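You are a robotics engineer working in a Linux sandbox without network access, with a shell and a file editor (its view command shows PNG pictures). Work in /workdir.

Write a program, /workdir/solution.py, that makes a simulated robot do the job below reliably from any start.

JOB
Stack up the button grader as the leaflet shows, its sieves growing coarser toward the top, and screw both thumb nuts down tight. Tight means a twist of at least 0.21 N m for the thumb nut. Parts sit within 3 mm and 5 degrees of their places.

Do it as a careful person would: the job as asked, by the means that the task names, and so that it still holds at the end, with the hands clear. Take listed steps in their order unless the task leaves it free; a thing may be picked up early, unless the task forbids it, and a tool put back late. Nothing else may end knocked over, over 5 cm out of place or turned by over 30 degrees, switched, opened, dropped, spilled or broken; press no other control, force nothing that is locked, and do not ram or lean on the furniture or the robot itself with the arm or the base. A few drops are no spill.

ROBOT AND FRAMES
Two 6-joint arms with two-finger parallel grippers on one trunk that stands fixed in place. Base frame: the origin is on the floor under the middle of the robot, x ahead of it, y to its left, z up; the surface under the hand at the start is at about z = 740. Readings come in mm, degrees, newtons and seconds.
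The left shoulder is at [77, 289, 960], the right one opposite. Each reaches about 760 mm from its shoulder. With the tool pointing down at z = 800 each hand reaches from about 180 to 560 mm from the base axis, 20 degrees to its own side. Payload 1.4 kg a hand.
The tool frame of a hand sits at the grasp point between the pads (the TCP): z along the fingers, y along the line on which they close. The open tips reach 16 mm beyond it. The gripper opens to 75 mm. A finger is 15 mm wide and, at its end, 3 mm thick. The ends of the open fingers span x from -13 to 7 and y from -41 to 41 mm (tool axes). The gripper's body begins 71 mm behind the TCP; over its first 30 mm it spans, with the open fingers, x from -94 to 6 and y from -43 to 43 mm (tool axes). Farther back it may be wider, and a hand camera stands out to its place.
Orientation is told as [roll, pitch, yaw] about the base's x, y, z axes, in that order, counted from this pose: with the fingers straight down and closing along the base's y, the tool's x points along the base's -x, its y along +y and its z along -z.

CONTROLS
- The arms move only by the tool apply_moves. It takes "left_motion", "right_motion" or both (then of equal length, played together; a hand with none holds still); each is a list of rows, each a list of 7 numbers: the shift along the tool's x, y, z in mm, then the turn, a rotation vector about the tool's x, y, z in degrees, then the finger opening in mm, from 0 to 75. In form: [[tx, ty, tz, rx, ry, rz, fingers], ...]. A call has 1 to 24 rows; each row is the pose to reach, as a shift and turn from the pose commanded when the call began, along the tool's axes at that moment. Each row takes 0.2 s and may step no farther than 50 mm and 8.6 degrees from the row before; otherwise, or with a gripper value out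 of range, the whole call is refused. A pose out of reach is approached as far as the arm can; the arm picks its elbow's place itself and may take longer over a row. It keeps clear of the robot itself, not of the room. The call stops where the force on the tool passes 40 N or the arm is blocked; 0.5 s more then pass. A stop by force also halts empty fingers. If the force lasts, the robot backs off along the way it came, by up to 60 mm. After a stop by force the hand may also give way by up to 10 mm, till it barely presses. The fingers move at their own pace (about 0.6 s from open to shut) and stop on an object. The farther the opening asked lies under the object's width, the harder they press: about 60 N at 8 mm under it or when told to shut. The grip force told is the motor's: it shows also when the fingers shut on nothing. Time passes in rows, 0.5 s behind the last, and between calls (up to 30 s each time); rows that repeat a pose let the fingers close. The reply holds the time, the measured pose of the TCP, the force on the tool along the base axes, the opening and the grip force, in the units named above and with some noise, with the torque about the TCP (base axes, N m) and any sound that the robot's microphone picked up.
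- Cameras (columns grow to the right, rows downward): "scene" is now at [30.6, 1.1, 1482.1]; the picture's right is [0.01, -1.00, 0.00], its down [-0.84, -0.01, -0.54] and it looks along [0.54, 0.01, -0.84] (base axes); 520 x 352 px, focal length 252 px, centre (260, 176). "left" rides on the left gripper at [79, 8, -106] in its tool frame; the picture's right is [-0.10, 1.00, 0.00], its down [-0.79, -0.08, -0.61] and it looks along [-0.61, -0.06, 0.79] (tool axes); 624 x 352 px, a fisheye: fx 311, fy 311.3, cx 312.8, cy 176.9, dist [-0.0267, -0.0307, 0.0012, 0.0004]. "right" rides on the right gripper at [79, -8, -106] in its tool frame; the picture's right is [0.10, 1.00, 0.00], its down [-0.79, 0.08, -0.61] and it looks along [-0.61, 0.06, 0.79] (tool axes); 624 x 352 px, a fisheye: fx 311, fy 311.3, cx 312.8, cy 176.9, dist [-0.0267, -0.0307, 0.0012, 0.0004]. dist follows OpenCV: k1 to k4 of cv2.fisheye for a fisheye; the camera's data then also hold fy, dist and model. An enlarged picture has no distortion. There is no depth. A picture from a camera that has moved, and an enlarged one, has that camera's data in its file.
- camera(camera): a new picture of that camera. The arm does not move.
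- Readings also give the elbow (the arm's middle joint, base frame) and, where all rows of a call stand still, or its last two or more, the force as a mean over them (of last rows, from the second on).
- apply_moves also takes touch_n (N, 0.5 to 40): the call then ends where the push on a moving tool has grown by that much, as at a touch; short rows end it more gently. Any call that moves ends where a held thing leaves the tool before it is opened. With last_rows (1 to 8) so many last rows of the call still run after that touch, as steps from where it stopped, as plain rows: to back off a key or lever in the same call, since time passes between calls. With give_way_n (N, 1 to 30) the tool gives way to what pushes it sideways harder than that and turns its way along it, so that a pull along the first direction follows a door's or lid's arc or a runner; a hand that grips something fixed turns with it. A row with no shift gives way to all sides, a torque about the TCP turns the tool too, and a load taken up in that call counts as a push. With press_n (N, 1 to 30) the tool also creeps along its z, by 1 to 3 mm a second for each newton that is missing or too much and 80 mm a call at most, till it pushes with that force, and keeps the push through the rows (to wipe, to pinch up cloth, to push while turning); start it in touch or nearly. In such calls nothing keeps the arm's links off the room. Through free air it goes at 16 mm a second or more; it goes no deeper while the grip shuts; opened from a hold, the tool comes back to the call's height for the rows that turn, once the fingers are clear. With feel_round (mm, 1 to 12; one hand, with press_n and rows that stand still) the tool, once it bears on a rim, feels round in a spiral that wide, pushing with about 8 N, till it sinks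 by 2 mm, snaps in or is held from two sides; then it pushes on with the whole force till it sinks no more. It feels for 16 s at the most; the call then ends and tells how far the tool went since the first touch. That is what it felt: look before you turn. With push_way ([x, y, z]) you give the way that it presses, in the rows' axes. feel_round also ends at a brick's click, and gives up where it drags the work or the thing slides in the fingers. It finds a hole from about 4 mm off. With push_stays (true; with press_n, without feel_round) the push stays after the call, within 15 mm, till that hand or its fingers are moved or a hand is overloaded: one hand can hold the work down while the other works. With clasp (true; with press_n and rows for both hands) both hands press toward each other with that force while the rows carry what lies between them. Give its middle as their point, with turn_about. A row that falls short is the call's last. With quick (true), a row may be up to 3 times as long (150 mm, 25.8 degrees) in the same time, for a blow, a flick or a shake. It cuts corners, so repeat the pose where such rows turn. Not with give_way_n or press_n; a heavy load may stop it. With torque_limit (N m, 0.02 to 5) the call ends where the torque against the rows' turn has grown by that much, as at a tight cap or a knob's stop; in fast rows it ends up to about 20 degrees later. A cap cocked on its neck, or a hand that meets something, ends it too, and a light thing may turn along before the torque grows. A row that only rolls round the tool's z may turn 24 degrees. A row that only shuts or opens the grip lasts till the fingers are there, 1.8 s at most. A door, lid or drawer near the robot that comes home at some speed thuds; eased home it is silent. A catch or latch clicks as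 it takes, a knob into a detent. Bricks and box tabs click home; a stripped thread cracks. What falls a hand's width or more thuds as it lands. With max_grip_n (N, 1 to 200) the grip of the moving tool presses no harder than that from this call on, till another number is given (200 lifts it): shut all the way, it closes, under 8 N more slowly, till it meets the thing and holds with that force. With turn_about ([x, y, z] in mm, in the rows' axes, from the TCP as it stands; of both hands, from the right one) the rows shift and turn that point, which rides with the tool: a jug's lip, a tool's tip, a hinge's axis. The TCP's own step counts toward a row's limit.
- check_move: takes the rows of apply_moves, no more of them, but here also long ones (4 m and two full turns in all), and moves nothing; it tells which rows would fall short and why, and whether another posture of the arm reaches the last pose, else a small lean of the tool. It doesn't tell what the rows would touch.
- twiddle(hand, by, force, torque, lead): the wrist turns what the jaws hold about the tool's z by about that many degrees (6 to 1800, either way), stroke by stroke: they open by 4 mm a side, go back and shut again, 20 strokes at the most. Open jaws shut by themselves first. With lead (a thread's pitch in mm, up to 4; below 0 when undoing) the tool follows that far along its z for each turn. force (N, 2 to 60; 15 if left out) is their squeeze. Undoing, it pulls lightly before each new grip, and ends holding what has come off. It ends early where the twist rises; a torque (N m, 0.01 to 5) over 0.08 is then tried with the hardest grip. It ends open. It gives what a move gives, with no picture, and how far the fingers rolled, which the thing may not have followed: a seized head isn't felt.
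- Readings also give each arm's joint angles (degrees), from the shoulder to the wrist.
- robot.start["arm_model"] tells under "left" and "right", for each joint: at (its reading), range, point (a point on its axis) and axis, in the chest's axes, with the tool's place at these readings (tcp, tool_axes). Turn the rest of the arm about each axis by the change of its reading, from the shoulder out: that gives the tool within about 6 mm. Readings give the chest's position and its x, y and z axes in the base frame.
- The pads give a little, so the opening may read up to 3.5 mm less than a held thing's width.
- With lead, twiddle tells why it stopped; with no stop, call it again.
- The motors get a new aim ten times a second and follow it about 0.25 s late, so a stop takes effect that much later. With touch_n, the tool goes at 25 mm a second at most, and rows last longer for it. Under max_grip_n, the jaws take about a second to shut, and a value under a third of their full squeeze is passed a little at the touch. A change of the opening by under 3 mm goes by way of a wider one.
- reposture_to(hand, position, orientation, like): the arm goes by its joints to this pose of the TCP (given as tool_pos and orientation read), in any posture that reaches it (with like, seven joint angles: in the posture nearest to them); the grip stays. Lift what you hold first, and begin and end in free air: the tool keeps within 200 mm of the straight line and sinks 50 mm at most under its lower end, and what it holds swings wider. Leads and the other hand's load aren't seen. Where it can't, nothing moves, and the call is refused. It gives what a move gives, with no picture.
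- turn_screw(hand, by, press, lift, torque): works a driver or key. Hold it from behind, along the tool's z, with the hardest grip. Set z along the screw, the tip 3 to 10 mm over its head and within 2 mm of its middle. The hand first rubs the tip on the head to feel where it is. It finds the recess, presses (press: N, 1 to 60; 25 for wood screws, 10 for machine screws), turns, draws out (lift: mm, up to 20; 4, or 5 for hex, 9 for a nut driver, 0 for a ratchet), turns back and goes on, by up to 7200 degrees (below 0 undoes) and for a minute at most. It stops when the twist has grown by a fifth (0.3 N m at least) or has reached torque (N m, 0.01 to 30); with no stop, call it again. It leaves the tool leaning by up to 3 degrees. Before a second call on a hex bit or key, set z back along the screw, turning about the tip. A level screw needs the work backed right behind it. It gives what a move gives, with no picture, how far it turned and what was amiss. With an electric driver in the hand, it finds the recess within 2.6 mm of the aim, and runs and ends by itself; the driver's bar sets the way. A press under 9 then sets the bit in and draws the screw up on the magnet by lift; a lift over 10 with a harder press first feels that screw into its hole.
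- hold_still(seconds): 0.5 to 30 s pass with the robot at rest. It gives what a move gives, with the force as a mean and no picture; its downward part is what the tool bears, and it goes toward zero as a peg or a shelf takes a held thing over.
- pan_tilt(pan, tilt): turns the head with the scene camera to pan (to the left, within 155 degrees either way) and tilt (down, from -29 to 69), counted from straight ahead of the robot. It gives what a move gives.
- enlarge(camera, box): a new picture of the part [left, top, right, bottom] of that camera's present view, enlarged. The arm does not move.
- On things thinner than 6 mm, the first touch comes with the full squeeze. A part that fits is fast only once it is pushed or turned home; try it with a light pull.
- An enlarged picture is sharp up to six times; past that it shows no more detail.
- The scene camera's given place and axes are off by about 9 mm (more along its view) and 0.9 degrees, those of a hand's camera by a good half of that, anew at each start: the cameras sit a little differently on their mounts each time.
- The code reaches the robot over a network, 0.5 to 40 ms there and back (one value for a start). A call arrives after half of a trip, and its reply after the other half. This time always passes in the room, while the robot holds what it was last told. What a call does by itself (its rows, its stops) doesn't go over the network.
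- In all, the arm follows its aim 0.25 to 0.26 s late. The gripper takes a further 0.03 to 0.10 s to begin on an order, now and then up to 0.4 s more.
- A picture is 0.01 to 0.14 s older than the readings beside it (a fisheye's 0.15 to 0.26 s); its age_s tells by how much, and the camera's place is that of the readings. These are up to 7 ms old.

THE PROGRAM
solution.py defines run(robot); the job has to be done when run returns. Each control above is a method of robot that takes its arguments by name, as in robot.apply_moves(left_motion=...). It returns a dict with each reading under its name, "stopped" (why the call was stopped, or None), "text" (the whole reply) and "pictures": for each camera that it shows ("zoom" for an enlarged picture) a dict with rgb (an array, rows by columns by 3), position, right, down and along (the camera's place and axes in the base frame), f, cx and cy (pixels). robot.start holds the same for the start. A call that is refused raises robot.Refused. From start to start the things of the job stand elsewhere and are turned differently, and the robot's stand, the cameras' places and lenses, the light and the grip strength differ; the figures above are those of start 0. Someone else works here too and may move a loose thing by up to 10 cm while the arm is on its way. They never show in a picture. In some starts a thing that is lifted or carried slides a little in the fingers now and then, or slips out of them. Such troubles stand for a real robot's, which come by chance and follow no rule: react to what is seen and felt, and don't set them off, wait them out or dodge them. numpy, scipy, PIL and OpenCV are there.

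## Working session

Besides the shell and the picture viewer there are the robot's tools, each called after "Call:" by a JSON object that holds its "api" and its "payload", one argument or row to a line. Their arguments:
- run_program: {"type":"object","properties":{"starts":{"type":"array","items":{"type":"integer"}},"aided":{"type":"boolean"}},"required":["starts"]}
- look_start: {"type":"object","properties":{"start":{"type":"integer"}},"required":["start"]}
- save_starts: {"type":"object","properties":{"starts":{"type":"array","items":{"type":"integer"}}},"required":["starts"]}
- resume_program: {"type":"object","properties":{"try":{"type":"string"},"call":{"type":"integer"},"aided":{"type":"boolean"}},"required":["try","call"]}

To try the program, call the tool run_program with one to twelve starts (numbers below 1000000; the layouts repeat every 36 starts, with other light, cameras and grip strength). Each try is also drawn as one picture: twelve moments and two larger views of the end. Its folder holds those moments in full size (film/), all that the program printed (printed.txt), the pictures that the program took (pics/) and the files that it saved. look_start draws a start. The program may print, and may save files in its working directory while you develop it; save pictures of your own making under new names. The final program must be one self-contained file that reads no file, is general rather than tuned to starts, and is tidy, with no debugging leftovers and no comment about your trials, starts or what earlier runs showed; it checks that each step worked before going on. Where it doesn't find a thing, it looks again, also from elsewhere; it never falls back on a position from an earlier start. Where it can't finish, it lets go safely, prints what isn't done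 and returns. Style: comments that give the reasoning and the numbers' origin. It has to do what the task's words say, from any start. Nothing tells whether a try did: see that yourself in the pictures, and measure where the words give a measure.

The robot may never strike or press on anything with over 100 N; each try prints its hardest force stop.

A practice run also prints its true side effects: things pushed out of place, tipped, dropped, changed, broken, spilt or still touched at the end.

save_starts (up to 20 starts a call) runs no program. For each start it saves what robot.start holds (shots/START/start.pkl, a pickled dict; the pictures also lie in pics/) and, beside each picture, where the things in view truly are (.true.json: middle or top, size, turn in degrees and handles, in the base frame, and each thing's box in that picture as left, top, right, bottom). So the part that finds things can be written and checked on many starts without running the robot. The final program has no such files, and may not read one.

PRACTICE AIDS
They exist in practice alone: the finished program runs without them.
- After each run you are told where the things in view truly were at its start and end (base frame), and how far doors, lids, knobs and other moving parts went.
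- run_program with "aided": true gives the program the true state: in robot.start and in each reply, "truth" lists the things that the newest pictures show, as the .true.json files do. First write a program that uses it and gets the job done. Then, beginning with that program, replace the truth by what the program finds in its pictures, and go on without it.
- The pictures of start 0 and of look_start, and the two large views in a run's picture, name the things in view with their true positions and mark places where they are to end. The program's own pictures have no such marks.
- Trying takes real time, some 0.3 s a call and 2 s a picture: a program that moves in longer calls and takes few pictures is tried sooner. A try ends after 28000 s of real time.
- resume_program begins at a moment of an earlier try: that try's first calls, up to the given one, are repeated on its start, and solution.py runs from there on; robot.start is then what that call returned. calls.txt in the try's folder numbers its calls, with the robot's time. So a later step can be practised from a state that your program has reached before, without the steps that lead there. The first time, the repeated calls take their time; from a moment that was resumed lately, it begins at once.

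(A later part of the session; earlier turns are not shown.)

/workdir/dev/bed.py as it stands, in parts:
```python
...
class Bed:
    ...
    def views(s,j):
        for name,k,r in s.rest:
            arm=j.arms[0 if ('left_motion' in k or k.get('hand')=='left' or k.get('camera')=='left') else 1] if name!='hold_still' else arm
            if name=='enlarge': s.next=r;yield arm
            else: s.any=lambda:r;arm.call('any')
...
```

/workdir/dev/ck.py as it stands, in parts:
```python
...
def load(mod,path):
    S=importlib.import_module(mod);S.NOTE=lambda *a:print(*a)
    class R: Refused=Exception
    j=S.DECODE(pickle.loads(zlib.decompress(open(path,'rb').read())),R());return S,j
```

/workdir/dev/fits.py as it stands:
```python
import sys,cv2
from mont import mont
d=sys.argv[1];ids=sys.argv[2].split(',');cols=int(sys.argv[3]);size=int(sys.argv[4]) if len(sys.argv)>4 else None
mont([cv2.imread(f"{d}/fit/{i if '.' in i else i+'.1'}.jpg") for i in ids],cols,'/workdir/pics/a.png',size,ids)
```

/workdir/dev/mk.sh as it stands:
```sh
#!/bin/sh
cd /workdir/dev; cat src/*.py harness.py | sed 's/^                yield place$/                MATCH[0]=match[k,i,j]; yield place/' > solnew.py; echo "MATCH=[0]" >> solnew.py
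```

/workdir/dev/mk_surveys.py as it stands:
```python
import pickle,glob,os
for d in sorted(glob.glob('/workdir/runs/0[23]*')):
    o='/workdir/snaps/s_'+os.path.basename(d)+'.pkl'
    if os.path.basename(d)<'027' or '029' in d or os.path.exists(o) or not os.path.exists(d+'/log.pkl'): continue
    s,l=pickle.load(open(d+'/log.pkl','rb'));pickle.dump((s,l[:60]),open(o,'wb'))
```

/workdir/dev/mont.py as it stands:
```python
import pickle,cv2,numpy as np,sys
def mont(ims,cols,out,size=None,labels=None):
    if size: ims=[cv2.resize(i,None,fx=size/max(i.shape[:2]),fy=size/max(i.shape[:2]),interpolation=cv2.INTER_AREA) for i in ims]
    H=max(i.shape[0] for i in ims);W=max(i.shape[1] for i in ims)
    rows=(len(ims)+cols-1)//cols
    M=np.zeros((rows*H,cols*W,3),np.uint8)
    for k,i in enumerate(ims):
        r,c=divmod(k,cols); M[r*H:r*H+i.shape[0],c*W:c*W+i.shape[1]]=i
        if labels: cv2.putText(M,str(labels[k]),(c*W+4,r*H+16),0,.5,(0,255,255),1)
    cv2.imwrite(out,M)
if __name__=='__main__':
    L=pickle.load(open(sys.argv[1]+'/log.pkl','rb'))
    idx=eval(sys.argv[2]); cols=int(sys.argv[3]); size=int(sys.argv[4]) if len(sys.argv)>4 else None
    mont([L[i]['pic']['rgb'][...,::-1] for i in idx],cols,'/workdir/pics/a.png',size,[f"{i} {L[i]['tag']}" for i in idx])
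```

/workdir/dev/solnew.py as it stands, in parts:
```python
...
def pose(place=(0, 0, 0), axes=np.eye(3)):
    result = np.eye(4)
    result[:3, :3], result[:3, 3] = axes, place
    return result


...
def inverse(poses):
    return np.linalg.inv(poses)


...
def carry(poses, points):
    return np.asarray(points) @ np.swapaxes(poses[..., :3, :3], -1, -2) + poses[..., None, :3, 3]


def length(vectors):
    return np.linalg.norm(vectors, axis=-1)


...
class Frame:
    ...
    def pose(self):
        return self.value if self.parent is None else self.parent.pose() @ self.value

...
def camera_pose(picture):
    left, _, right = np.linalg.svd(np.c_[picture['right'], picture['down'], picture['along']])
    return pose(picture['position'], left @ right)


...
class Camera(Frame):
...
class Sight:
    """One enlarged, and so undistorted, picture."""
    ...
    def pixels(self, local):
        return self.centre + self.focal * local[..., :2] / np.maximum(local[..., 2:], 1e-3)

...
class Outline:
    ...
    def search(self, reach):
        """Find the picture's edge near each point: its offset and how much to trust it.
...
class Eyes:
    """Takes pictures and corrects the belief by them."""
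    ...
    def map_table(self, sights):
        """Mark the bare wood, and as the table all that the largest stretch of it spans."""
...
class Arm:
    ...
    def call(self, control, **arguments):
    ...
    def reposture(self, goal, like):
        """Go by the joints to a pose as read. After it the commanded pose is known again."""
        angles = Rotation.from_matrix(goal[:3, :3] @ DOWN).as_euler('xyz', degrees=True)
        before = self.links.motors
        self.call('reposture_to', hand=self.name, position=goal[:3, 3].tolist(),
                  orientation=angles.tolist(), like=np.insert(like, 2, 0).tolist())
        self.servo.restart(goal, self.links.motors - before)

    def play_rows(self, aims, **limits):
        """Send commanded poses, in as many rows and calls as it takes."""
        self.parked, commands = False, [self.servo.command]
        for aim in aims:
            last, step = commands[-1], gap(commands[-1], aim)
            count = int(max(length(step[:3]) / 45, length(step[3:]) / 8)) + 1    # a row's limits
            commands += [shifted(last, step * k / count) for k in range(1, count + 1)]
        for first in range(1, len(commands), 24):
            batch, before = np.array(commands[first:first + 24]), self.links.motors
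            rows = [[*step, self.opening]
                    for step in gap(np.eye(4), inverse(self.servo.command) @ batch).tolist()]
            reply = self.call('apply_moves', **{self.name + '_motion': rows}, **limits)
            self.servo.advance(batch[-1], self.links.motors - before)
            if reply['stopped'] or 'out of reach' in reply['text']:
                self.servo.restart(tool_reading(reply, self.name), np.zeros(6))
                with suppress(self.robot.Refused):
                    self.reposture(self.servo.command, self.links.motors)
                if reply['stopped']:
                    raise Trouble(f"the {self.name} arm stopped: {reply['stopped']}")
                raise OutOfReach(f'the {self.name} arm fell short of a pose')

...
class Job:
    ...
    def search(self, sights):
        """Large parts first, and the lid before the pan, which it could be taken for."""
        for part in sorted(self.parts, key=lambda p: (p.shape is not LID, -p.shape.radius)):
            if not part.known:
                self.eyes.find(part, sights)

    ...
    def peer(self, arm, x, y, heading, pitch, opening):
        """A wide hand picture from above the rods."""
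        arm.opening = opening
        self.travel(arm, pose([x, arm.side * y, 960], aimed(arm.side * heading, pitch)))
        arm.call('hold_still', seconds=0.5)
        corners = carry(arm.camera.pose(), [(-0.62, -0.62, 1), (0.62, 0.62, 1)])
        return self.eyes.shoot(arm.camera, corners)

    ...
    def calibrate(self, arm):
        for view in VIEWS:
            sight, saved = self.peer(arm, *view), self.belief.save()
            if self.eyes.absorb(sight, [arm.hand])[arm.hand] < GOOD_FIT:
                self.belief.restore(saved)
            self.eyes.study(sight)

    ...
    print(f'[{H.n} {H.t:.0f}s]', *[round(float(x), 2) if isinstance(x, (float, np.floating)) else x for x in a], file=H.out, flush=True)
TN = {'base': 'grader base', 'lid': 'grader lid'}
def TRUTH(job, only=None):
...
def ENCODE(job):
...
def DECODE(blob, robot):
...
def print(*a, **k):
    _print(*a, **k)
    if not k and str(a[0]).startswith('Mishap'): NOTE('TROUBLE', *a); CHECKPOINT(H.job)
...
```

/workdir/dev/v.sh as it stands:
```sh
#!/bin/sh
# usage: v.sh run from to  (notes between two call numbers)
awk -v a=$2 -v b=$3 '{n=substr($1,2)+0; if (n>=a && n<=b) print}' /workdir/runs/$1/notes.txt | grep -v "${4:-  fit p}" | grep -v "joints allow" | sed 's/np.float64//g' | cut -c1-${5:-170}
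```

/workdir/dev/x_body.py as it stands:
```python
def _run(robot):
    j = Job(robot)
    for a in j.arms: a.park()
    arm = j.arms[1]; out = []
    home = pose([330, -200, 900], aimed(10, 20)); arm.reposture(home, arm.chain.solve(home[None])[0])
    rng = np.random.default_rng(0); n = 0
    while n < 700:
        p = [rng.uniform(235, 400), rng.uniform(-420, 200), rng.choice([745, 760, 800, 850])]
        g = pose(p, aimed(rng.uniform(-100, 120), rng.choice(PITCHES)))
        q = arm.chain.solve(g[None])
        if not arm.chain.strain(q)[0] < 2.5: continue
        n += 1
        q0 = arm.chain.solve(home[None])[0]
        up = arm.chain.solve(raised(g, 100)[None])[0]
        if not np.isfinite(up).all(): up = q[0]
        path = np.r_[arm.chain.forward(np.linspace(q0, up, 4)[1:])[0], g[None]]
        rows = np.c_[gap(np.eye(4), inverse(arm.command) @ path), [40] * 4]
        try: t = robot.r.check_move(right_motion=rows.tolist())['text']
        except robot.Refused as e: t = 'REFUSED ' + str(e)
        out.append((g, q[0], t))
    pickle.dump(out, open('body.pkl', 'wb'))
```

```bash
cd /workdir/dev; ./v.sh 033_start144 20 60 'zzzz' 230 | grep -v "settle\|hardship\|scene f=" | grep -v "p[0-9]*\.[23] .* base=[0-9.]*$" | head -48; python3 fits.py ../runs/033_start144 39.7,40.7,41.7 3 560
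```

```text
[22 4s] search: missing []
[22 4s]   err base(-8.2,-5.0,-0.5) catc(-10.3,-3.2,0.5) pink(-6.8,-6.4,0.5) teal(-10.6,-5.0,0.5) oran(-7.0,-4.4,0.5) purp(-10.2,-6.1,0.5) lid(-7.0,-5.6,0.5) clam(-9.1,-4.3,-0.0) coll(-8.4,-3.7,-0.0) coll(-7.8,-4.4,0.0) thum(-9.4,-
[26 17s]   fit p20.1 left f=485 hand=1.00
[26 17s]   fit p20.4 left f=485 base=0.63
[26 17s]   fit p20.5 left f=485 pink=0.85 oran=0.82 lid=0.90 clam=0.84 coll=0.91 thum=0.78
[29 22s]   fit p21.1 left f=485 hand=1.00
[29 22s]   fit p21.4 left f=485 base=0.38
[29 22s]   fit p21.5 left f=485 base=0.30 teal=0.40 lid=0.41 clam=0.30 coll=0.18 coll=0.35 thum=0.30 thum=0.19
[29 22s]   fit p21.6 left f=485 
[29 22s]   fit p21.7 left f=485 base=0.75
[29 22s]   fit p21.8 left f=485 teal=0.70
[29 22s]   fit p21.9 left f=485 lid=0.87
[29 22s]   fit p21.10 left f=485 clam=0.83
[29 22s]   fit p21.11 left f=485 coll=0.87
[29 22s]   fit p21.12 left f=485 coll=0.78
[29 22s]   fit p21.13 left f=485 thum=0.77
[29 22s]   fit p21.14 left f=485 thum=0.81
[32 29s]   fit p22.1 left f=485 hand=1.00
[32 29s]   fit p22.2 left f=485 base=0.28 pink=0.85 oran=0.38 lid=0.75
[32 29s]   fit p22.3 left f=485 pink=0.86 lid=0.74
[35 34s]   fit p23.1 left f=485 hand=0.95
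[35 34s]   fit p23.4 left f=485 base=0.77
[35 34s]   fit p23.5 left f=485 catc=0.72 pink=0.93 oran=0.86 lid=0.85 clam=0.92 coll=0.87 coll=0.83 thum=0.79 thum=0.73
[35 34s]   err base(-8.9,-11.7,-0.4) catc(-18.2,-3.1,0.5) pink(1.2,-17.0,0.5) teal(-18.6,-10.2,0.5) oran(1.3,-5.0,0.5) purp(-18.5,-16.0,0.5) lid(-1.3,-11.7,0.5) clam(-9.2,-6.7,-0.0) coll(-7.5,-2.6,-0.0) coll(-4.7,-5.1,-0.0) thum(-
[42 54s]   fit p24.1 right f=485 hand=0.93
[42 54s]   fit p24.4 right f=485 base=0.33
[42 54s]   fit p24.5 right f=485 base=0.63 catc=0.83 teal=0.85 purp=0.92 clam=0.94 coll=0.73 thum=0.76
[45 59s]   fit p25.1 right f=485 hand=0.91
[45 59s]   fit p25.4 right f=485 base=0.82
[45 59s]   fit p25.5 right f=485 pink=0.87 oran=0.87 lid=0.80 clam=0.88 coll=0.78 coll=0.73 thum=0.82
[48 66s]   fit p26.1 right f=485 hand=0.95
[48 66s]   fit p26.3 right f=485 catc=0.90 teal=0.84 purp=0.82 clam=0.90
[51 71s]   fit p27.1 right f=485 hand=1.00
[51 71s]   fit p27.3 right f=485 catc=0.88 teal=0.87 oran=0.73 lid=0.87 clam=0.92 coll=0.86 coll=0.89 thum=0.68 thum=0.91
[51 71s]   err base(-8.2,-11.6,-0.4) catc(-16.7,-4.7,0.5) pink(1.1,-16.3,0.5) teal(-16.6,-10.8,0.5) oran(0.9,-5.4,0.5) purp(-16.5,-16.3,0.5) lid(-1.4,-11.2,0.6) clam(-8.6,-7.4,-0.1) coll(-7.2,-3.8,-0.0) coll(-4.5,-5.8,-0.0) thum(-
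[51 71s] CHECKPOINT 51
[51 71s] CHECKPOINT 51
[51 71s] PICK catch pan (1.02, 'right', 28, 8.0, 60, array([ 0.,  0., -0.]))
[55 85s]   fit p28.1 right f=412 base=0.41
[55 85s]   fit p28.4 right f=412 base=0.42 catc=0.94 teal=0.71 purp=0.91 clam=0.92
[55 85s]   fit p28.5 right f=412 catc=0.94 teal=0.71 purp=0.94 clam=0.85
[55 85s] look pick base! catc teal purp clam None
[55 85s]   err base(-8.2,-11.7,-0.4) catc(-16.7,-4.8,0.5)
[58 88s]   fit p29.1 right f=380 base=0.51
[58 88s]   fit p29.4 right f=380 base=0.51 catc=0.90 teal=0.82 purp=0.92 clam=0.92
[58 88s] look pick base catc teal purp clam None
[58 88s]   err base(-8.1,-11.6,-0.4) catc(-16.7,-4.8,0.5)
[59 90s]     landed [ 0.91 -0.35 -0.1   0.28 -0.34 -0.12]
```

View /workdir/pics/a.png

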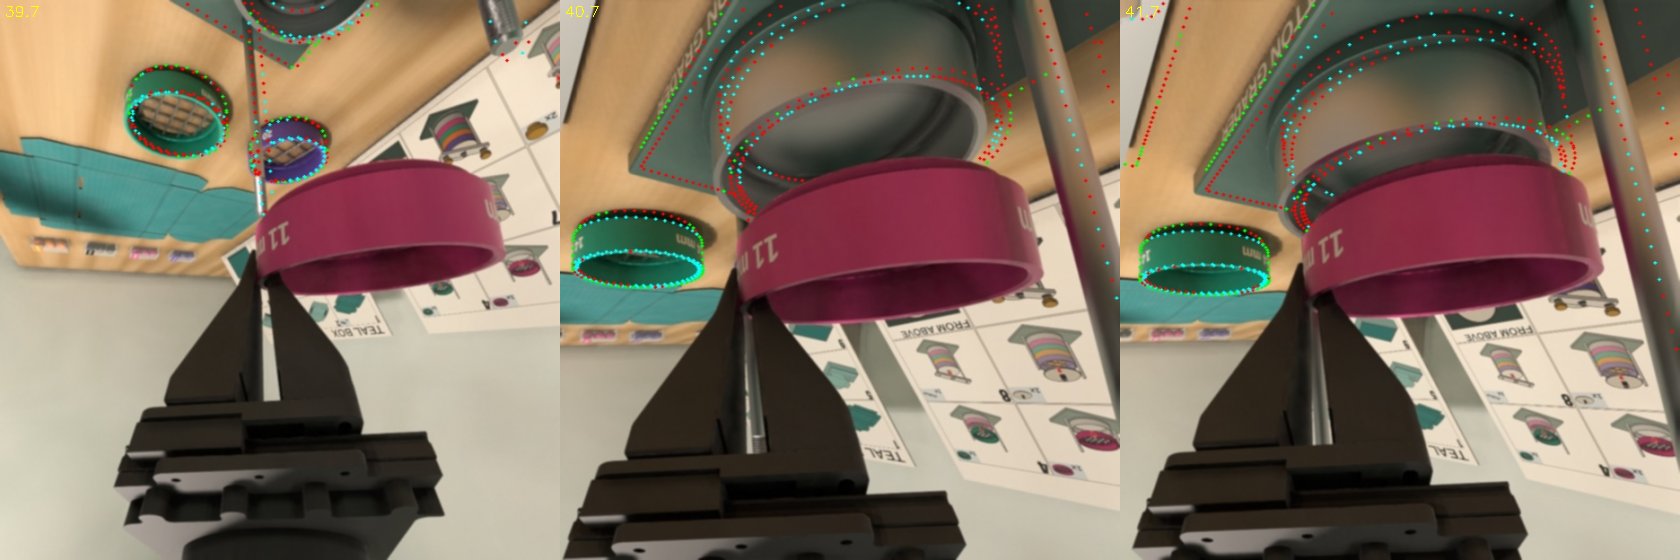

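```bash
cd /workdir/dev; ./v.sh 033_start144 26 29 'zzzz' 150 | head -10; python3 fits.py ../runs/033_start144 20.5,21.5,22.2 3 600; cat snap2.py; grep -c "" ../runs/033_start144/notes.txt; for f in ../runs/03[0-3]_*/notes.txt; do awk -v f=$f '/CHECKPOINT/{exit} / (left|right) f=485 /{n=split($4,a,"."); k=$4; sub(/\..*/,"",k); c[k]++} END{s=""; for(k in c) if (c[k]>6) s=s" "k":"c[k]; if (s!="") print f, s}' $f; done
```

```text
[26 17s]   fit p20.1 left f=485 hand=1.00
[26 17s]   fit p20.2 left f=485 base=0.70
[26 17s]   fit p20.3 left f=485 base=0.65
[26 17s]   fit p20.4 left f=485 base=0.63
[26 17s]   fit p20.5 left f=485 pink=0.85 oran=0.82 lid=0.90 clam=0.84 coll=0.91 thum=0.78
[29 22s]   fit p21.1 left f=485 hand=1.00
[29 22s]   fit p21.2 left f=485 base=0.33
[29 22s]   fit p21.3 left f=485 base=0.33
[29 22s]   fit p21.4 left f=485 base=0.38
[29 22s]   fit p21.5 left f=485 base=0.30 teal=0.40 lid=0.41 clam=0.30 coll=0.18 coll=0.35 thum=0.30 thum=0.19
# usage: snap2.py module run  -> snaps/f_run.pkl : state before every re-find and every settle
import sys,pickle,os,importlib,zlib
S=importlib.import_module(sys.argv[1]);d='/workdir/runs/'+sys.argv[2]
class Done(BaseException): pass
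class Fake:
    class Refused(Exception): pass
    def __init__(s,d): s.start,s.log=pickle.load(open(d+'/log.pkl','rb'));s.i=0
    def __getattr__(s,name):
        def f(**k):
            if s.i>=len(s.log) or s.log[s.i][0]!=name: print('replay ends at',s.i,name); raise Done()
            r=s.log[s.i][2];s.i+=1
            if isinstance(r,str): raise s.Refused(r)
            s.last=r
            return r
        return f
S.H.dir='/workdir/pics/replay'+sys.argv[2];os.makedirs(S.H.dir,exist_ok=True);S.Eyes.absorb=S._absorb;S.CHECKPOINT=lambda j:0
F=Fake(d);out=[];J=[]
_i=S.Job.__init__
def init(self,r): _i(self,r);J.append(self)
S.Job.__init__=init
_si=S.Sight.__init__
def si(self,p,c): _si(self,p,c); self.picture=p
S.Sight.__init__=si
_f=S.Eyes.find
def find(self,part,sights):
    j=J[0]
    if part.pose()[2,3]:
        out.append(dict(kind='find',pic=S.H.pic,n=S.H.n,job=zlib.compress(pickle.dumps(S.ENCODE(j))),cam=sights[0].camera.name,pictures=[s.picture for s in sights],part=j.parts.index(part),truth=S.H.truth))
    return _f(self,part,sights)
S.Eyes.find=find
_s=S.Eyes.settle
def settle(self,part,place,sight):
    j=J[0]
    out.append(dict(kind='settle',pic=S.H.pic,n=S.H.n,job=zlib.compress(pickle.dumps(S.ENCODE(j))),cam=sight.camera.name,picture=sight.picture,part=j.parts.index(part),place=place,truth=S.H.truth))
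    return _s(self,part,place,sight)
S.Eyes.settle=settle
try: S.run(F)
except Done: pass
os.makedirs('/workdir/snaps',exist_ok=True);pickle.dump(out,open('/workdir/snaps/f_'+sys.argv[2]+'.pkl','wb'));print(sys.argv[2],len(out),F.i,len(F.log))
1221
../runs/032_start117/notes.txt  p27:8
../runs/033_start117/notes.txt  p27:8
../runs/033_start144/notes.txt  p21:14
../runs/033_start155/notes.txt  p26:7 p21:8
```

View /workdir/pics/a.png

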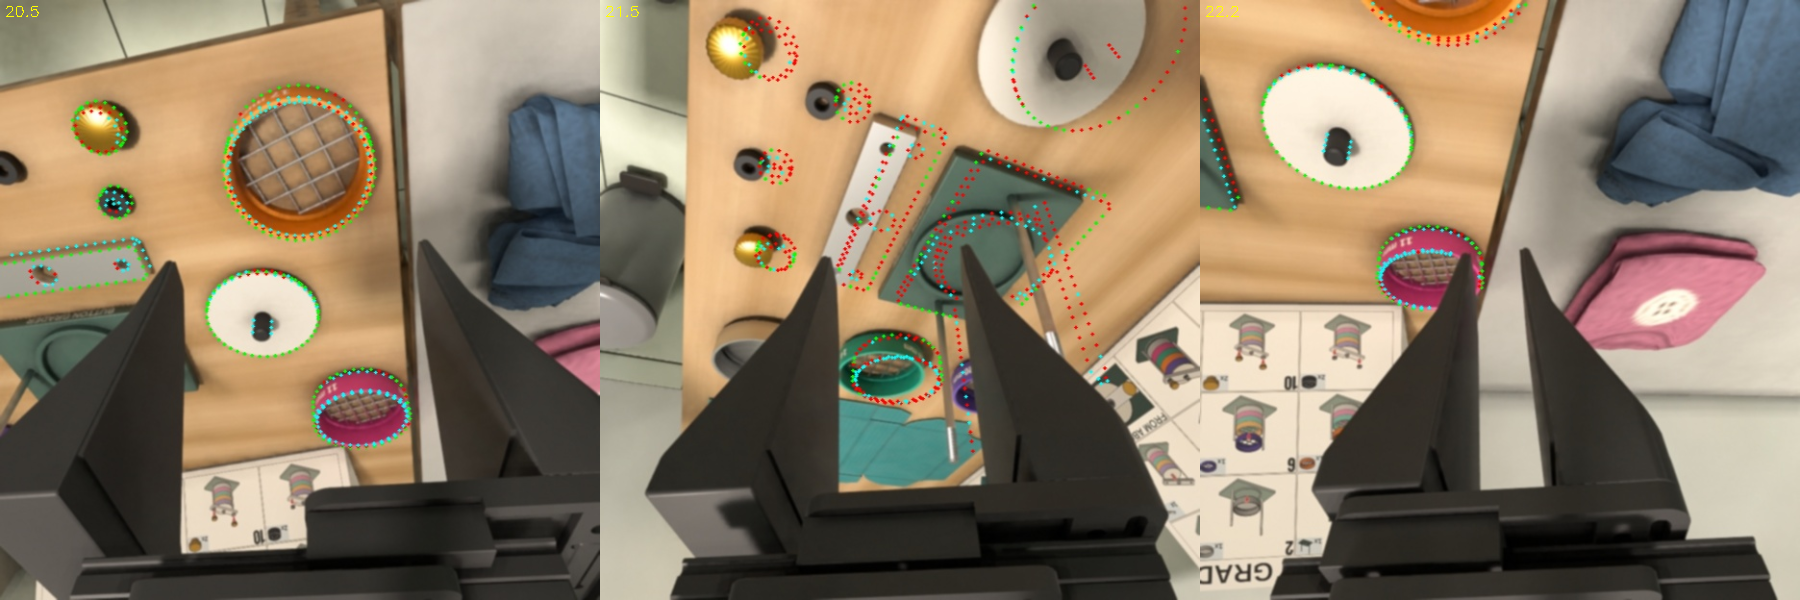

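```bash
cd /workdir/dev; export OMP_NUM_THREADS=1 OPENBLAS_NUM_THREADS=1; sed -i 's/l\[:60\]/l[:75]/' mk_surveys.py; python3 mk_surveys.py; cat > t_cal.py <<'E'
# offline replay of survey + calibration; usage: t_cal.py module half [pattern]
import sys,pickle,glob,importlib,os,zlib,numpy as np,cv2
S=importlib.import_module(sys.argv[1]);S.NOTE=lambda *a:0;S.Eyes.absorb=S._absorb;S.TRUTH=lambda *a:0;S.LOST=lambda *a:0
TN={'base':'grader base','lid':'grader lid'}
N=[0];_r=S.Eyes.recover
def rec(self,*a): N[0]+=1; return _r(self,*a)
S.Eyes.recover=rec
F=[];_s=S.Eyes.study
def study(self,*a,**k):
    r=_s(self,*a,**k);F.extend(r.values());return r
S.Eyes.study=study
class R:
    Refused=Exception
    def __getattr__(s,n): return lambda **k:s.reply
files=sorted(glob.glob(f"/workdir/snaps/s_{sys.argv[3] if len(sys.argv)>3 else ''}*.pkl"))
for f in files[int(sys.argv[2])::2] if sys.argv[2]!='a' else files:
    start,log=pickle.load(open(f,'rb'));r=R();r.start=start;j=S.Job(r);T={};arm=None;N[0]=0;F.clear();views=[];cam=None
    for n,k,rep in log:
        if isinstance(rep,str): continue
        for t in rep.get('truth',[]): T.setdefault((t['name'],tuple(np.round(t['centre'],-1))),t)
    def sync(n,k,rep):
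        global arm
        if n in('apply_moves','reposture_to'): arm=j.arms[k.get('hand')=='right' or 'right_motion' in k]
        if n in('apply_moves','reposture_to','hold_still'): r.reply=rep;arm.call(n)
    it=iter(log)
    for n,k,rep in it:
        sync(n,k,rep)
        if n=='camera': break
    pic=rep['pictures']['scene'];cam=j.scene=S.Camera(j.belief,'scene',pic,None,S.camera_pose(pic),[6,6,10,.7,.7,.7])
    cache=f.replace('/s_','/c_')
    if os.path.exists(cache):
        j=S.DECODE(pickle.loads(zlib.decompress(open(cache,'rb').read())),r)
    else:
        zs=[S.Sight(x['pictures']['zoom'],cam) for n,k,x in log if n=='enlarge' and k['camera']=='scene']
        def shoot(c,pts):
            loc=S.carry(S.inverse(cam.pose()),[pts.mean(0)]);return min(zs[6:],key=lambda s:S.length(s.pixels(loc)[0]-s.size/2))
        j.eyes.shoot=shoot;j.eyes.map_table(zs[:6]);j.search(zs[:6]);del j.eyes.shoot
        S.Spy=R;open(cache,'wb').write(zlib.compress(pickle.dumps(S.ENCODE(j))))
    def peer(a,*v):
        for n,k,rep in it:
            sync(n,k,rep)
            if n=='enlarge' and k['camera']==a.name: views.append(1);return S.Sight(rep['pictures']['zoom'],a.camera)
        raise StopIteration
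    j.peer=peer
    try:
        for a in j.arms: j.calibrate(a)
    except StopIteration: pass
    A,B=[],[]
    for p in j.parts:
        ts=[t for t in T.values() if t['name']==TN.get(p.name,p.name)]
        if p.known and ts: c=p.pose()[:2,3];A.append(c);B.append(min(ts,key=lambda t:S.length(c-t['centre'][:2]))['centre'][:2])
    if not A: continue
    a=(np.array(A)-np.mean(A,0))@[1,1j];b=(np.array(B)-np.mean(B,0))@[1,1j];rot=np.angle((a*b.conj()).sum());res=abs(a-b*np.exp(1j*rot))
    print(f"{f[17:-4]} views {len(views)} known {len(A)} recov {N[0]} miss {len(F)-sum(F)}/{len(F)} rot {np.degrees(rot):.2f} res {np.sqrt((res**2).mean()):.2f} {res.max():.2f}",flush=True)
E
./mk.sh; cp solnew.py solA.py; time (python3 t_cal.py solA 0 > /tmp/a.txt 2>&1 & python3 t_cal.py solA 1 > /tmp/b.txt 2>&1; wait); sort /tmp/a.txt /tmp/b.txt > /tmp/calA.txt; cat /tmp/calA.txt | cut -c1-120
```

```text
027_start39 views 8 known 12 recov 0 miss 0/63 rot -0.14 res 0.37 0.60
027_start40 views 8 known 12 recov 0 miss 0/55 rot 1.00 res 0.72 1.74
027_start41 views 8 known 12 recov 0 miss 0/52 rot 0.92 res 0.39 0.71
027_start42 views 8 known 12 recov 0 miss 1/53 rot -0.46 res 0.72 1.40
027_start43 views 8 known 12 recov 0 miss 0/58 rot 0.03 res 0.42 0.59
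027_start44 views 8 known 12 recov 0 miss 1/56 rot 0.17 res 0.49 0.88
027_start45 views 8 known 12 recov 0 miss 0/56 rot -0.00 res 0.37 0.72
027_start47 views 8 known 12 recov 4 miss 3/54 rot -0.51 res 1.40 4.44
027_start49 views 8 known 12 recov 0 miss 0/56 rot 0.13 res 0.53 0.80
027_start51 views 8 known 12 recov 0 miss 1/60 rot 0.21 res 0.50 0.92
027_start52 views 8 known 12 recov 0 miss 3/56 rot 1.44 res 0.58 0.95
027_start55 views 8 known 12 recov 0 miss 1/55 rot -0.08 res 0.38 0.58
028_start40 views 8 known 12 recov 0 miss 0/54 rot 0.97 res 0.47 0.76
028_start45 views 8 known 12 recov 0 miss 0/56 rot -0.01 res 0.39 0.79
028_start55 views 8 known 12 recov 0 miss 1/56 rot -0.05 res 0.36 0.56
028_start72 views 8 known 12 recov 0 miss 0/59 rot 0.11 res 0.41 0.72
028_start73 views 8 known 12 recov 0 miss 0/56 rot -0.70 res 0.37 0.85
028_start74 views 8 known 12 recov 0 miss 0/57 rot -0.57 res 0.45 0.66
028_start78 views 8 known 12 recov 0 miss 0/55 rot -1.40 res 0.64 1.19
028_start82 views 8 known 12 recov 0 miss 2/53 rot -0.45 res 0.55 0.79
028_start84 views 8 known 12 recov 0 miss 1/55 rot -0.88 res 0.31 0.56
028_start86 views 8 known 12 recov 0 miss 1/55 rot -0.23 res 0.41 0.67
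028_start89 views 8 known 12 recov 0 miss 0/57 rot 0.70 res 0.37 0.78
028_start90 views 8 known 12 recov 0 miss 2/58 rot -0.52 res 0.35 0.71
030_start111 views 8 known 12 recov 0 miss 0/61 rot -0.44 res 0.38 0.58
030_start113 views 8 known 12 recov 0 miss 0/47 rot 0.36 res 0.37 0.67
030_start115 views 8 known 12 recov 0 miss 0/59 rot 0.21 res 0.42 0.70
030_start116 views 8 known 12 recov 0 miss 1/57 rot -0.79 res 0.49 0.77
030_start119 views 8 known 12 recov 0 miss 0/57 rot -0.23 res 0.40 0.58
030_start121 views 8 known 12 recov 0 miss 1/56 rot 0.80 res 5.85 19.17
030_start123 views 8 known 12 recov 0 miss 0/56 rot -0.64 res 0.43 0.77
030_start124 views 8 known 12 recov 0 miss 1/59 rot 0.39 res 0.60 0.99
031_start109 views 8 known 12 recov 0 miss 1/55 rot 0.10 res 0.41 0.68
031_start113 views 8 known 12 recov 0 miss 0/48 rot 0.39 res 0.36 0.67
031_start116 views 8 known 12 recov 0 miss 0/56 rot -0.74 res 0.52 0.85
031_start119 views 8 known 12 recov 0 miss 0/57 rot -0.22 res 0.40 0.60
031_start121 views 8 known 12 recov 0 miss 1/57 rot 0.83 res 5.84 19.11
031_start123 views 8 known 12 recov 0 miss 1/57 rot -0.65 res 0.42 0.75
031_start124 views 8 known 12 recov 0 miss 1/59 rot 0.39 res 0.60 0.94
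031_start126 views 8 known 12 recov 0 miss 0/58 rot 0.35 res 0.42 0.83
032_start108 views 8 known 12 recov 0 miss 0/56 rot 0.66 res 0.42 0.65
032_start109 views 8 known 12 recov 0 miss 1/55 rot 0.11 res 0.41 0.63
032_start110 views 8 known 12 recov 0 miss 0/58 rot 0.12 res 0.44 0.68
032_start112 views 8 known 12 recov 0 miss 0/57 rot 0.09 res 0.46 0.62
032_start114 views 8 known 12 recov 0 miss 0/55 rot 0.06 res 0.53 0.78
032_start116 views 8 known 12 recov 0 miss 0/56 rot -0.78 res 0.47 0.78
032_start117 views 8 known 11 recov 1 miss 2/54 rot -0.65 res 0.37 0.72
032_start119 views 8 known 12 recov 0 miss 0/57 rot -0.18 res 0.41 0.59
032_start126 views 8 known 12 recov 0 miss 0/57 rot 0.38 res 0.48 0.81
032_start127 views 8 known 12 recov 0 miss 0/55 rot -0.34 res 0.44 0.75
033_start117 views 8 known 11 recov 1 miss 1/54 rot -0.64 res 0.38 0.80
033_start144 views 8 known 12 recov 8 miss 2/59 rot -2.33 res 0.39 0.51
033_start147 views 8 known 12 recov 0 miss 0/59 rot -0.33 res 0.34 0.51
033_start149 views 8 known 12 recov 0 miss 0/49 rot 0.08 res 0.47 1.13
033_start151 views 8 known 12 recov 0 miss 0/58 rot -0.51 res 0.46 0.68
033_start153 views 8 known 12 recov 0 miss 0/60 rot 0.13 res 0.43 0.89
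033_start155 views 8 known 12 recov 2 miss 3/55 rot 0.12 res 0.40 0.58
033_start156 views 8 known 12 recov 0 miss 0/58 rot 0.09 res 0.34 0.68
033_start158 views 8 known 12 recov 0 miss 2/56 rot -0.21 res 0.37 0.56
033_start160 views 8 known 12 recov 0 miss 2/59 rot -0.02 res 0.58 0.95
033_start161 views 8 known 12 recov 0 miss 0/58 rot 0.11 res 0.36 0.72
033_start163 views 8 known 12 recov 0 miss 1/56 rot 0.75 res 0.40 0.78
real	4m31.575s
user	8m44.562s
sys	0m1.665s
```

```bash
cd /workdir/dev; ./v.sh 033_start153 612 645 'zzzz' 150 | grep -v "settle\|scene f=" | head -50; echo; ./v.sh 033_start117 118 126 'zzzz' 150 | grep -v "settle\|hardship" | head -12; echo; ./v.sh 033_start161 140 167 '  fit p' 150; echo; ./v.sh 033_start156 505 530 'zzzz' 150 | grep -v "scene f=" | head -20
```

```text
[613 947s]     landed [ 0.13 -1.17  1.37 -0.07 -0.13 -0.19]
[614 949s] gripped thumb nut 30.4 27.1
[617 952s]   fit p140.1 left f=820 thum=0.96
[617 952s]   fit p140.2 left f=820 
[617 952s] look pick thum False
[617 952s]   err base(2.5,2.2,-0.1) thum(1.3,2.8,1.0 t1)
[621 963s]   fit p141.1 left f=313 thum=0.81
[621 963s]   fit p141.2 left f=313 thum=0.80
[621 963s]   fit p141.3 left f=313 thum=0.81
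[621 963s]   fit p141.4 left f=313 lid=0.33 clam=0.16 coll=0.67
[621 963s]   fit p141.5 left f=313 coll=0.51
[621 963s] look look_at_grader thum lid! clam! coll [-2.38  0.11 18.46]
[621 963s]   err base(2.6,2.2,-0.1) thum(5.8,1.3,3.2 t2)
[621 963s] TROUBLE Mishap: the base is not where it was seen.
[621 963s] CHECKPOINT 621
[632 973s] search: missing []
[632 973s]   err base(2.0,1.6,-0.5) catc(3.9,2.9,-0.5) pink(2.2,2.4,-0.4) teal(3.4,1.4,-0.5) oran(2.4,1.9,-0.5) purp(2.3,1.3,-0.5) lid(2.0,1.7,-0.5) c
[636 983s]   fit p149.1 left f=313 thum=0.82
[636 983s]   fit p149.2 left f=313 thum=0.82
[636 983s]   fit p149.3 left f=313 thum=0.82
[636 983s]   fit p149.4 left f=313 lid=0.27 clam=0.14 coll=0.65
[636 983s]   fit p149.5 left f=313 coll=0.51
[636 983s] look look_at_grader thum lid! clam! coll [ 2.64 -0.68 25.58]
[636 983s]   err base(2.2,1.7,-0.5) thum(5.6,0.7,2.0 t1)
[636 983s] TROUBLE Mishap: the base is not where it was seen.
[636 983s] CHECKPOINT 636

[118 190s] DRAG 67.0 [-35   0   0]
[125 209s]   fit p49.1 left f=313 base=0.46
[125 209s]   fit p49.2 left f=313 base=0.26
[125 209s]   fit p49.3 left f=313 base=0.30
[125 209s]   fit p49.4 left f=313 
[125 209s] look look_at_grader base! None
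[125 209s]   err base(-21.0,-17.6,-0.5)
[125 209s] TROUBLE Mishap: the base is not where it was seen.
[125 209s] CHECKPOINT 125

[142 232s] look enter base teal catc! pink lid [ 2.62 -1.61 30.49]
[142 232s]   err base(1.4,7.1,-0.5) pink(1.5,7.1,-0.4) teal(2.3,7.0,0.0 t1)
[143 234s]     landed [-0.2  -0.27  0.01 -0.27 -0.12  0.18]
[145 235s] look enter base teal catc! pink [ 0.25  0.54 13.02]
[145 235s]   err base(1.5,7.1,-0.5) pink(1.5,7.1,-0.4) teal(1.4,7.6,-0.5)
[146 237s] down 2.0 True [0.65 0.14 3.42] [0.0, 0.1, 0.6]
[147 238s] down -1.5 True [1.37 0.11 0.32] [-0.3, -0.8, 2.7]
[149 239s] look look_at_stack base teal catc! pink [1.32 0.46 0.32]
[149 239s]   err base(1.6,6.9,-0.5) pink(1.8,7.1,-0.4) teal(2.4,6.9,-0.2)
[152 242s] look look_at_stack base teal catc! pink! [-1.6  -0.61  1.07]
[152 242s]   err base(2.0,8.6,-0.5) pink(2.2,8.8,-0.4) teal(2.0,7.2,0.6)
[155 244s] look look_at_stack base teal catc! pink [ 1.29 -0.3   1.97]
[155 244s]   err base(1.3,8.2,-0.5) pink(2.1,8.1,-0.4) teal(2.4,7.6,0.5)
[158 247s] look look_at_stack base teal catc! pink [0.61 1.13 0.18]
[158 247s]   err base(1.0,6.6,-0.5) pink(1.4,7.1,-0.4) teal(2.0,6.8,-0.3)
[161 250s] look look_at_stack base teal catc! pink! [-2.71 -0.01  0.91]
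[161 250s]   err base(1.8,7.6,-0.5) pink(3.2,8.2,-0.4) teal(2.5,7.1,0.4)
[161 250s] release teal sieve
[165 254s] look release base catc! pink teal False
[165 254s]   err base(1.7,7.4,-0.5) teal(2.5,7.2,0.0)
[166 257s] TROUBLE Mishap: the teal sieve does not sit right.
[166 257s] CHECKPOINT 166
[166 257s] PICK teal sieve (0.71, 'left', 28, -8.0, 137, array([ 0., -0., -0.]))

[511 852s]   fit p115.1 left f=887 thum=0.15
[511 852s]   fit p115.2 left f=887 
[511 852s]   fit p115.3 left f=887 thum=0.16
[511 852s]   fit p115.4 left f=887 thum=0.27
[511 852s] look pick thum! False
[511 852s]   err base(-13.3,3.3,-0.1)
[511 852s] TROUBLE Mishap: the thumb nut is not where it was seen.
[511 852s] CHECKPOINT 511
[522 864s] settle thumb nut [306. -30.] {0: 0.81, 90: 0.7, 180: 0.79, 58: 0.74}
[522 864s] search: missing []
[522 864s]   err base(-13.3,3.3,-0.1) catc(-12.9,3.8,-0.1) pink(-12.5,3.8,-0.0) teal(-12.8,3.6,-0.1) oran(-12.2,2.9,-0.2) purp(-12.4,3.1,-0.1) lid(-11
[527 880s]   fit p123.1 left f=766 thum=0.94
[527 880s]   fit p123.2 left f=766 thum=0.67
[527 880s]   fit p123.3 left f=766 thum=0.32
[527 880s]   fit p123.4 left f=766 thum=0.56
[527 880s]   fit p123.5 left f=766 thum=0.55
[527 880s]   fit p123.6 left f=766 thum=0.66
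[527 880s]   fit p123.7 left f=766 thum=0.62
[527 880s]   fit p123.8 left f=766 thum=0.59
[527 880s]   fit p123.9 left f=766 thum=0.37
```

```bash
cd /workdir/dev; python3 fits.py ../runs/033_start153 141.4,149.4 2 560; cp ../pics/a.png /tmp/1.png; python3 fits.py ../runs/033_start117 49.1 1 560; python3 -c "
import cv2,numpy as np;cv2.imwrite('/workdir/pics/a.png',np.hstack([cv2.imread('/tmp/1.png'),cv2.imread('/workdir/pics/a.png')]))"; ./v.sh 033_start153 645 675 'zzzz' 150 | grep -v "settle\|scene f=" | grep -v "p[0-9]*\.[123] " | head -24; ./v.sh 033_start117 42 58 'zzzz' 150 | grep -v "settle\|scene f=" | tail -14
```

```text
[647 993s] search: missing []
[647 993s]   err base(1.9,1.6,-0.5) catc(3.7,2.8,-0.5) pink(2.1,2.4,-0.4) teal(3.3,1.4,-0.5) oran(2.3,1.9,-0.5) purp(2.1,1.3,-0.5) lid(1.9,1.7,-0.5) c
[647 993s] relay thumb nut (0.04, 'left', 45, -48.0, 60, array([ 0., -0., -0.])) 2.56 (array([400., -60.]), 0.0)
[652 1008s] look set_down thum [-221.41 -257.12 -148.13]
[652 1008s]   err base(1.9,1.6,-0.5) thum(1.5,2.5,0.3 t2)
[653 1010s] release thumb nut
[657 1014s] look release thum False
[657 1014s]   err base(1.8,1.5,-0.5) thum(0.9,2.0,0.5)
[669 1029s] search: missing []
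[669 1029s]   err base(1.6,1.5,-0.5) catc(3.5,2.8,-0.5) pink(1.8,2.4,-0.4) teal(3.0,1.4,-0.5) oran(2.0,1.9,-0.5) purp(1.9,1.3,-0.5) lid(1.6,1.7,-0.5) 
[669 1029s] PICK thumb nut (2.56, 'left', 50, -48.0, 60, array([ 0., -0., -0.]))
[674 1043s] look pick thum False
[674 1043s]   err base(1.6,1.6,-0.5) thum(1.0,1.7,0.5)
[45 56s]   fit p27.5 right f=485 base=1.00 catc=0.90 teal=0.92 purp=0.83 clam=0.91 coll=0.00 coll=0.77
[45 56s]   fit p27.6 right f=485 base=1.00 catc=0.90 teal=0.92 purp=0.82 clam=0.91 coll=0.77
[45 56s]   fit p27.7 right f=485 coll=0.00
[45 56s]   fit p27.8 right f=485 coll=0.00
[48 62s]   fit p28.1 right f=485 hand=0.93
[48 62s]   fit p28.2 right f=485 base=0.98
[48 62s]   fit p28.3 right f=485 pink=0.82 teal=0.84 oran=0.77 lid=0.66 clam=0.98 coll=0.92 thum=0.78 thum=0.81
[51 68s]   fit p29.1 right f=485 hand=1.00
[51 68s]   fit p29.2 right f=485 teal=0.83 purp=0.90
[54 73s]   fit p30.1 right f=485 hand=0.95
[54 73s]   fit p30.2 right f=485 base=0.95
[54 73s]   fit p30.3 right f=485 catc=0.87 teal=0.85 oran=0.84 purp=0.92 clam=0.97 coll=1.00 thum=0.71 thum=0.78
[54 73s]   err base(-22.3,-18.2,-0.5) catc(-25.0,-14.5,0.5) pink(-20.5,-18.4,0.5) teal(-24.7,-16.8,0.5) oran(-20.3,-15.0,0.5) purp(-24.6,-19.4,0.5) li
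[54 73s] CHECKPOINT 54
```

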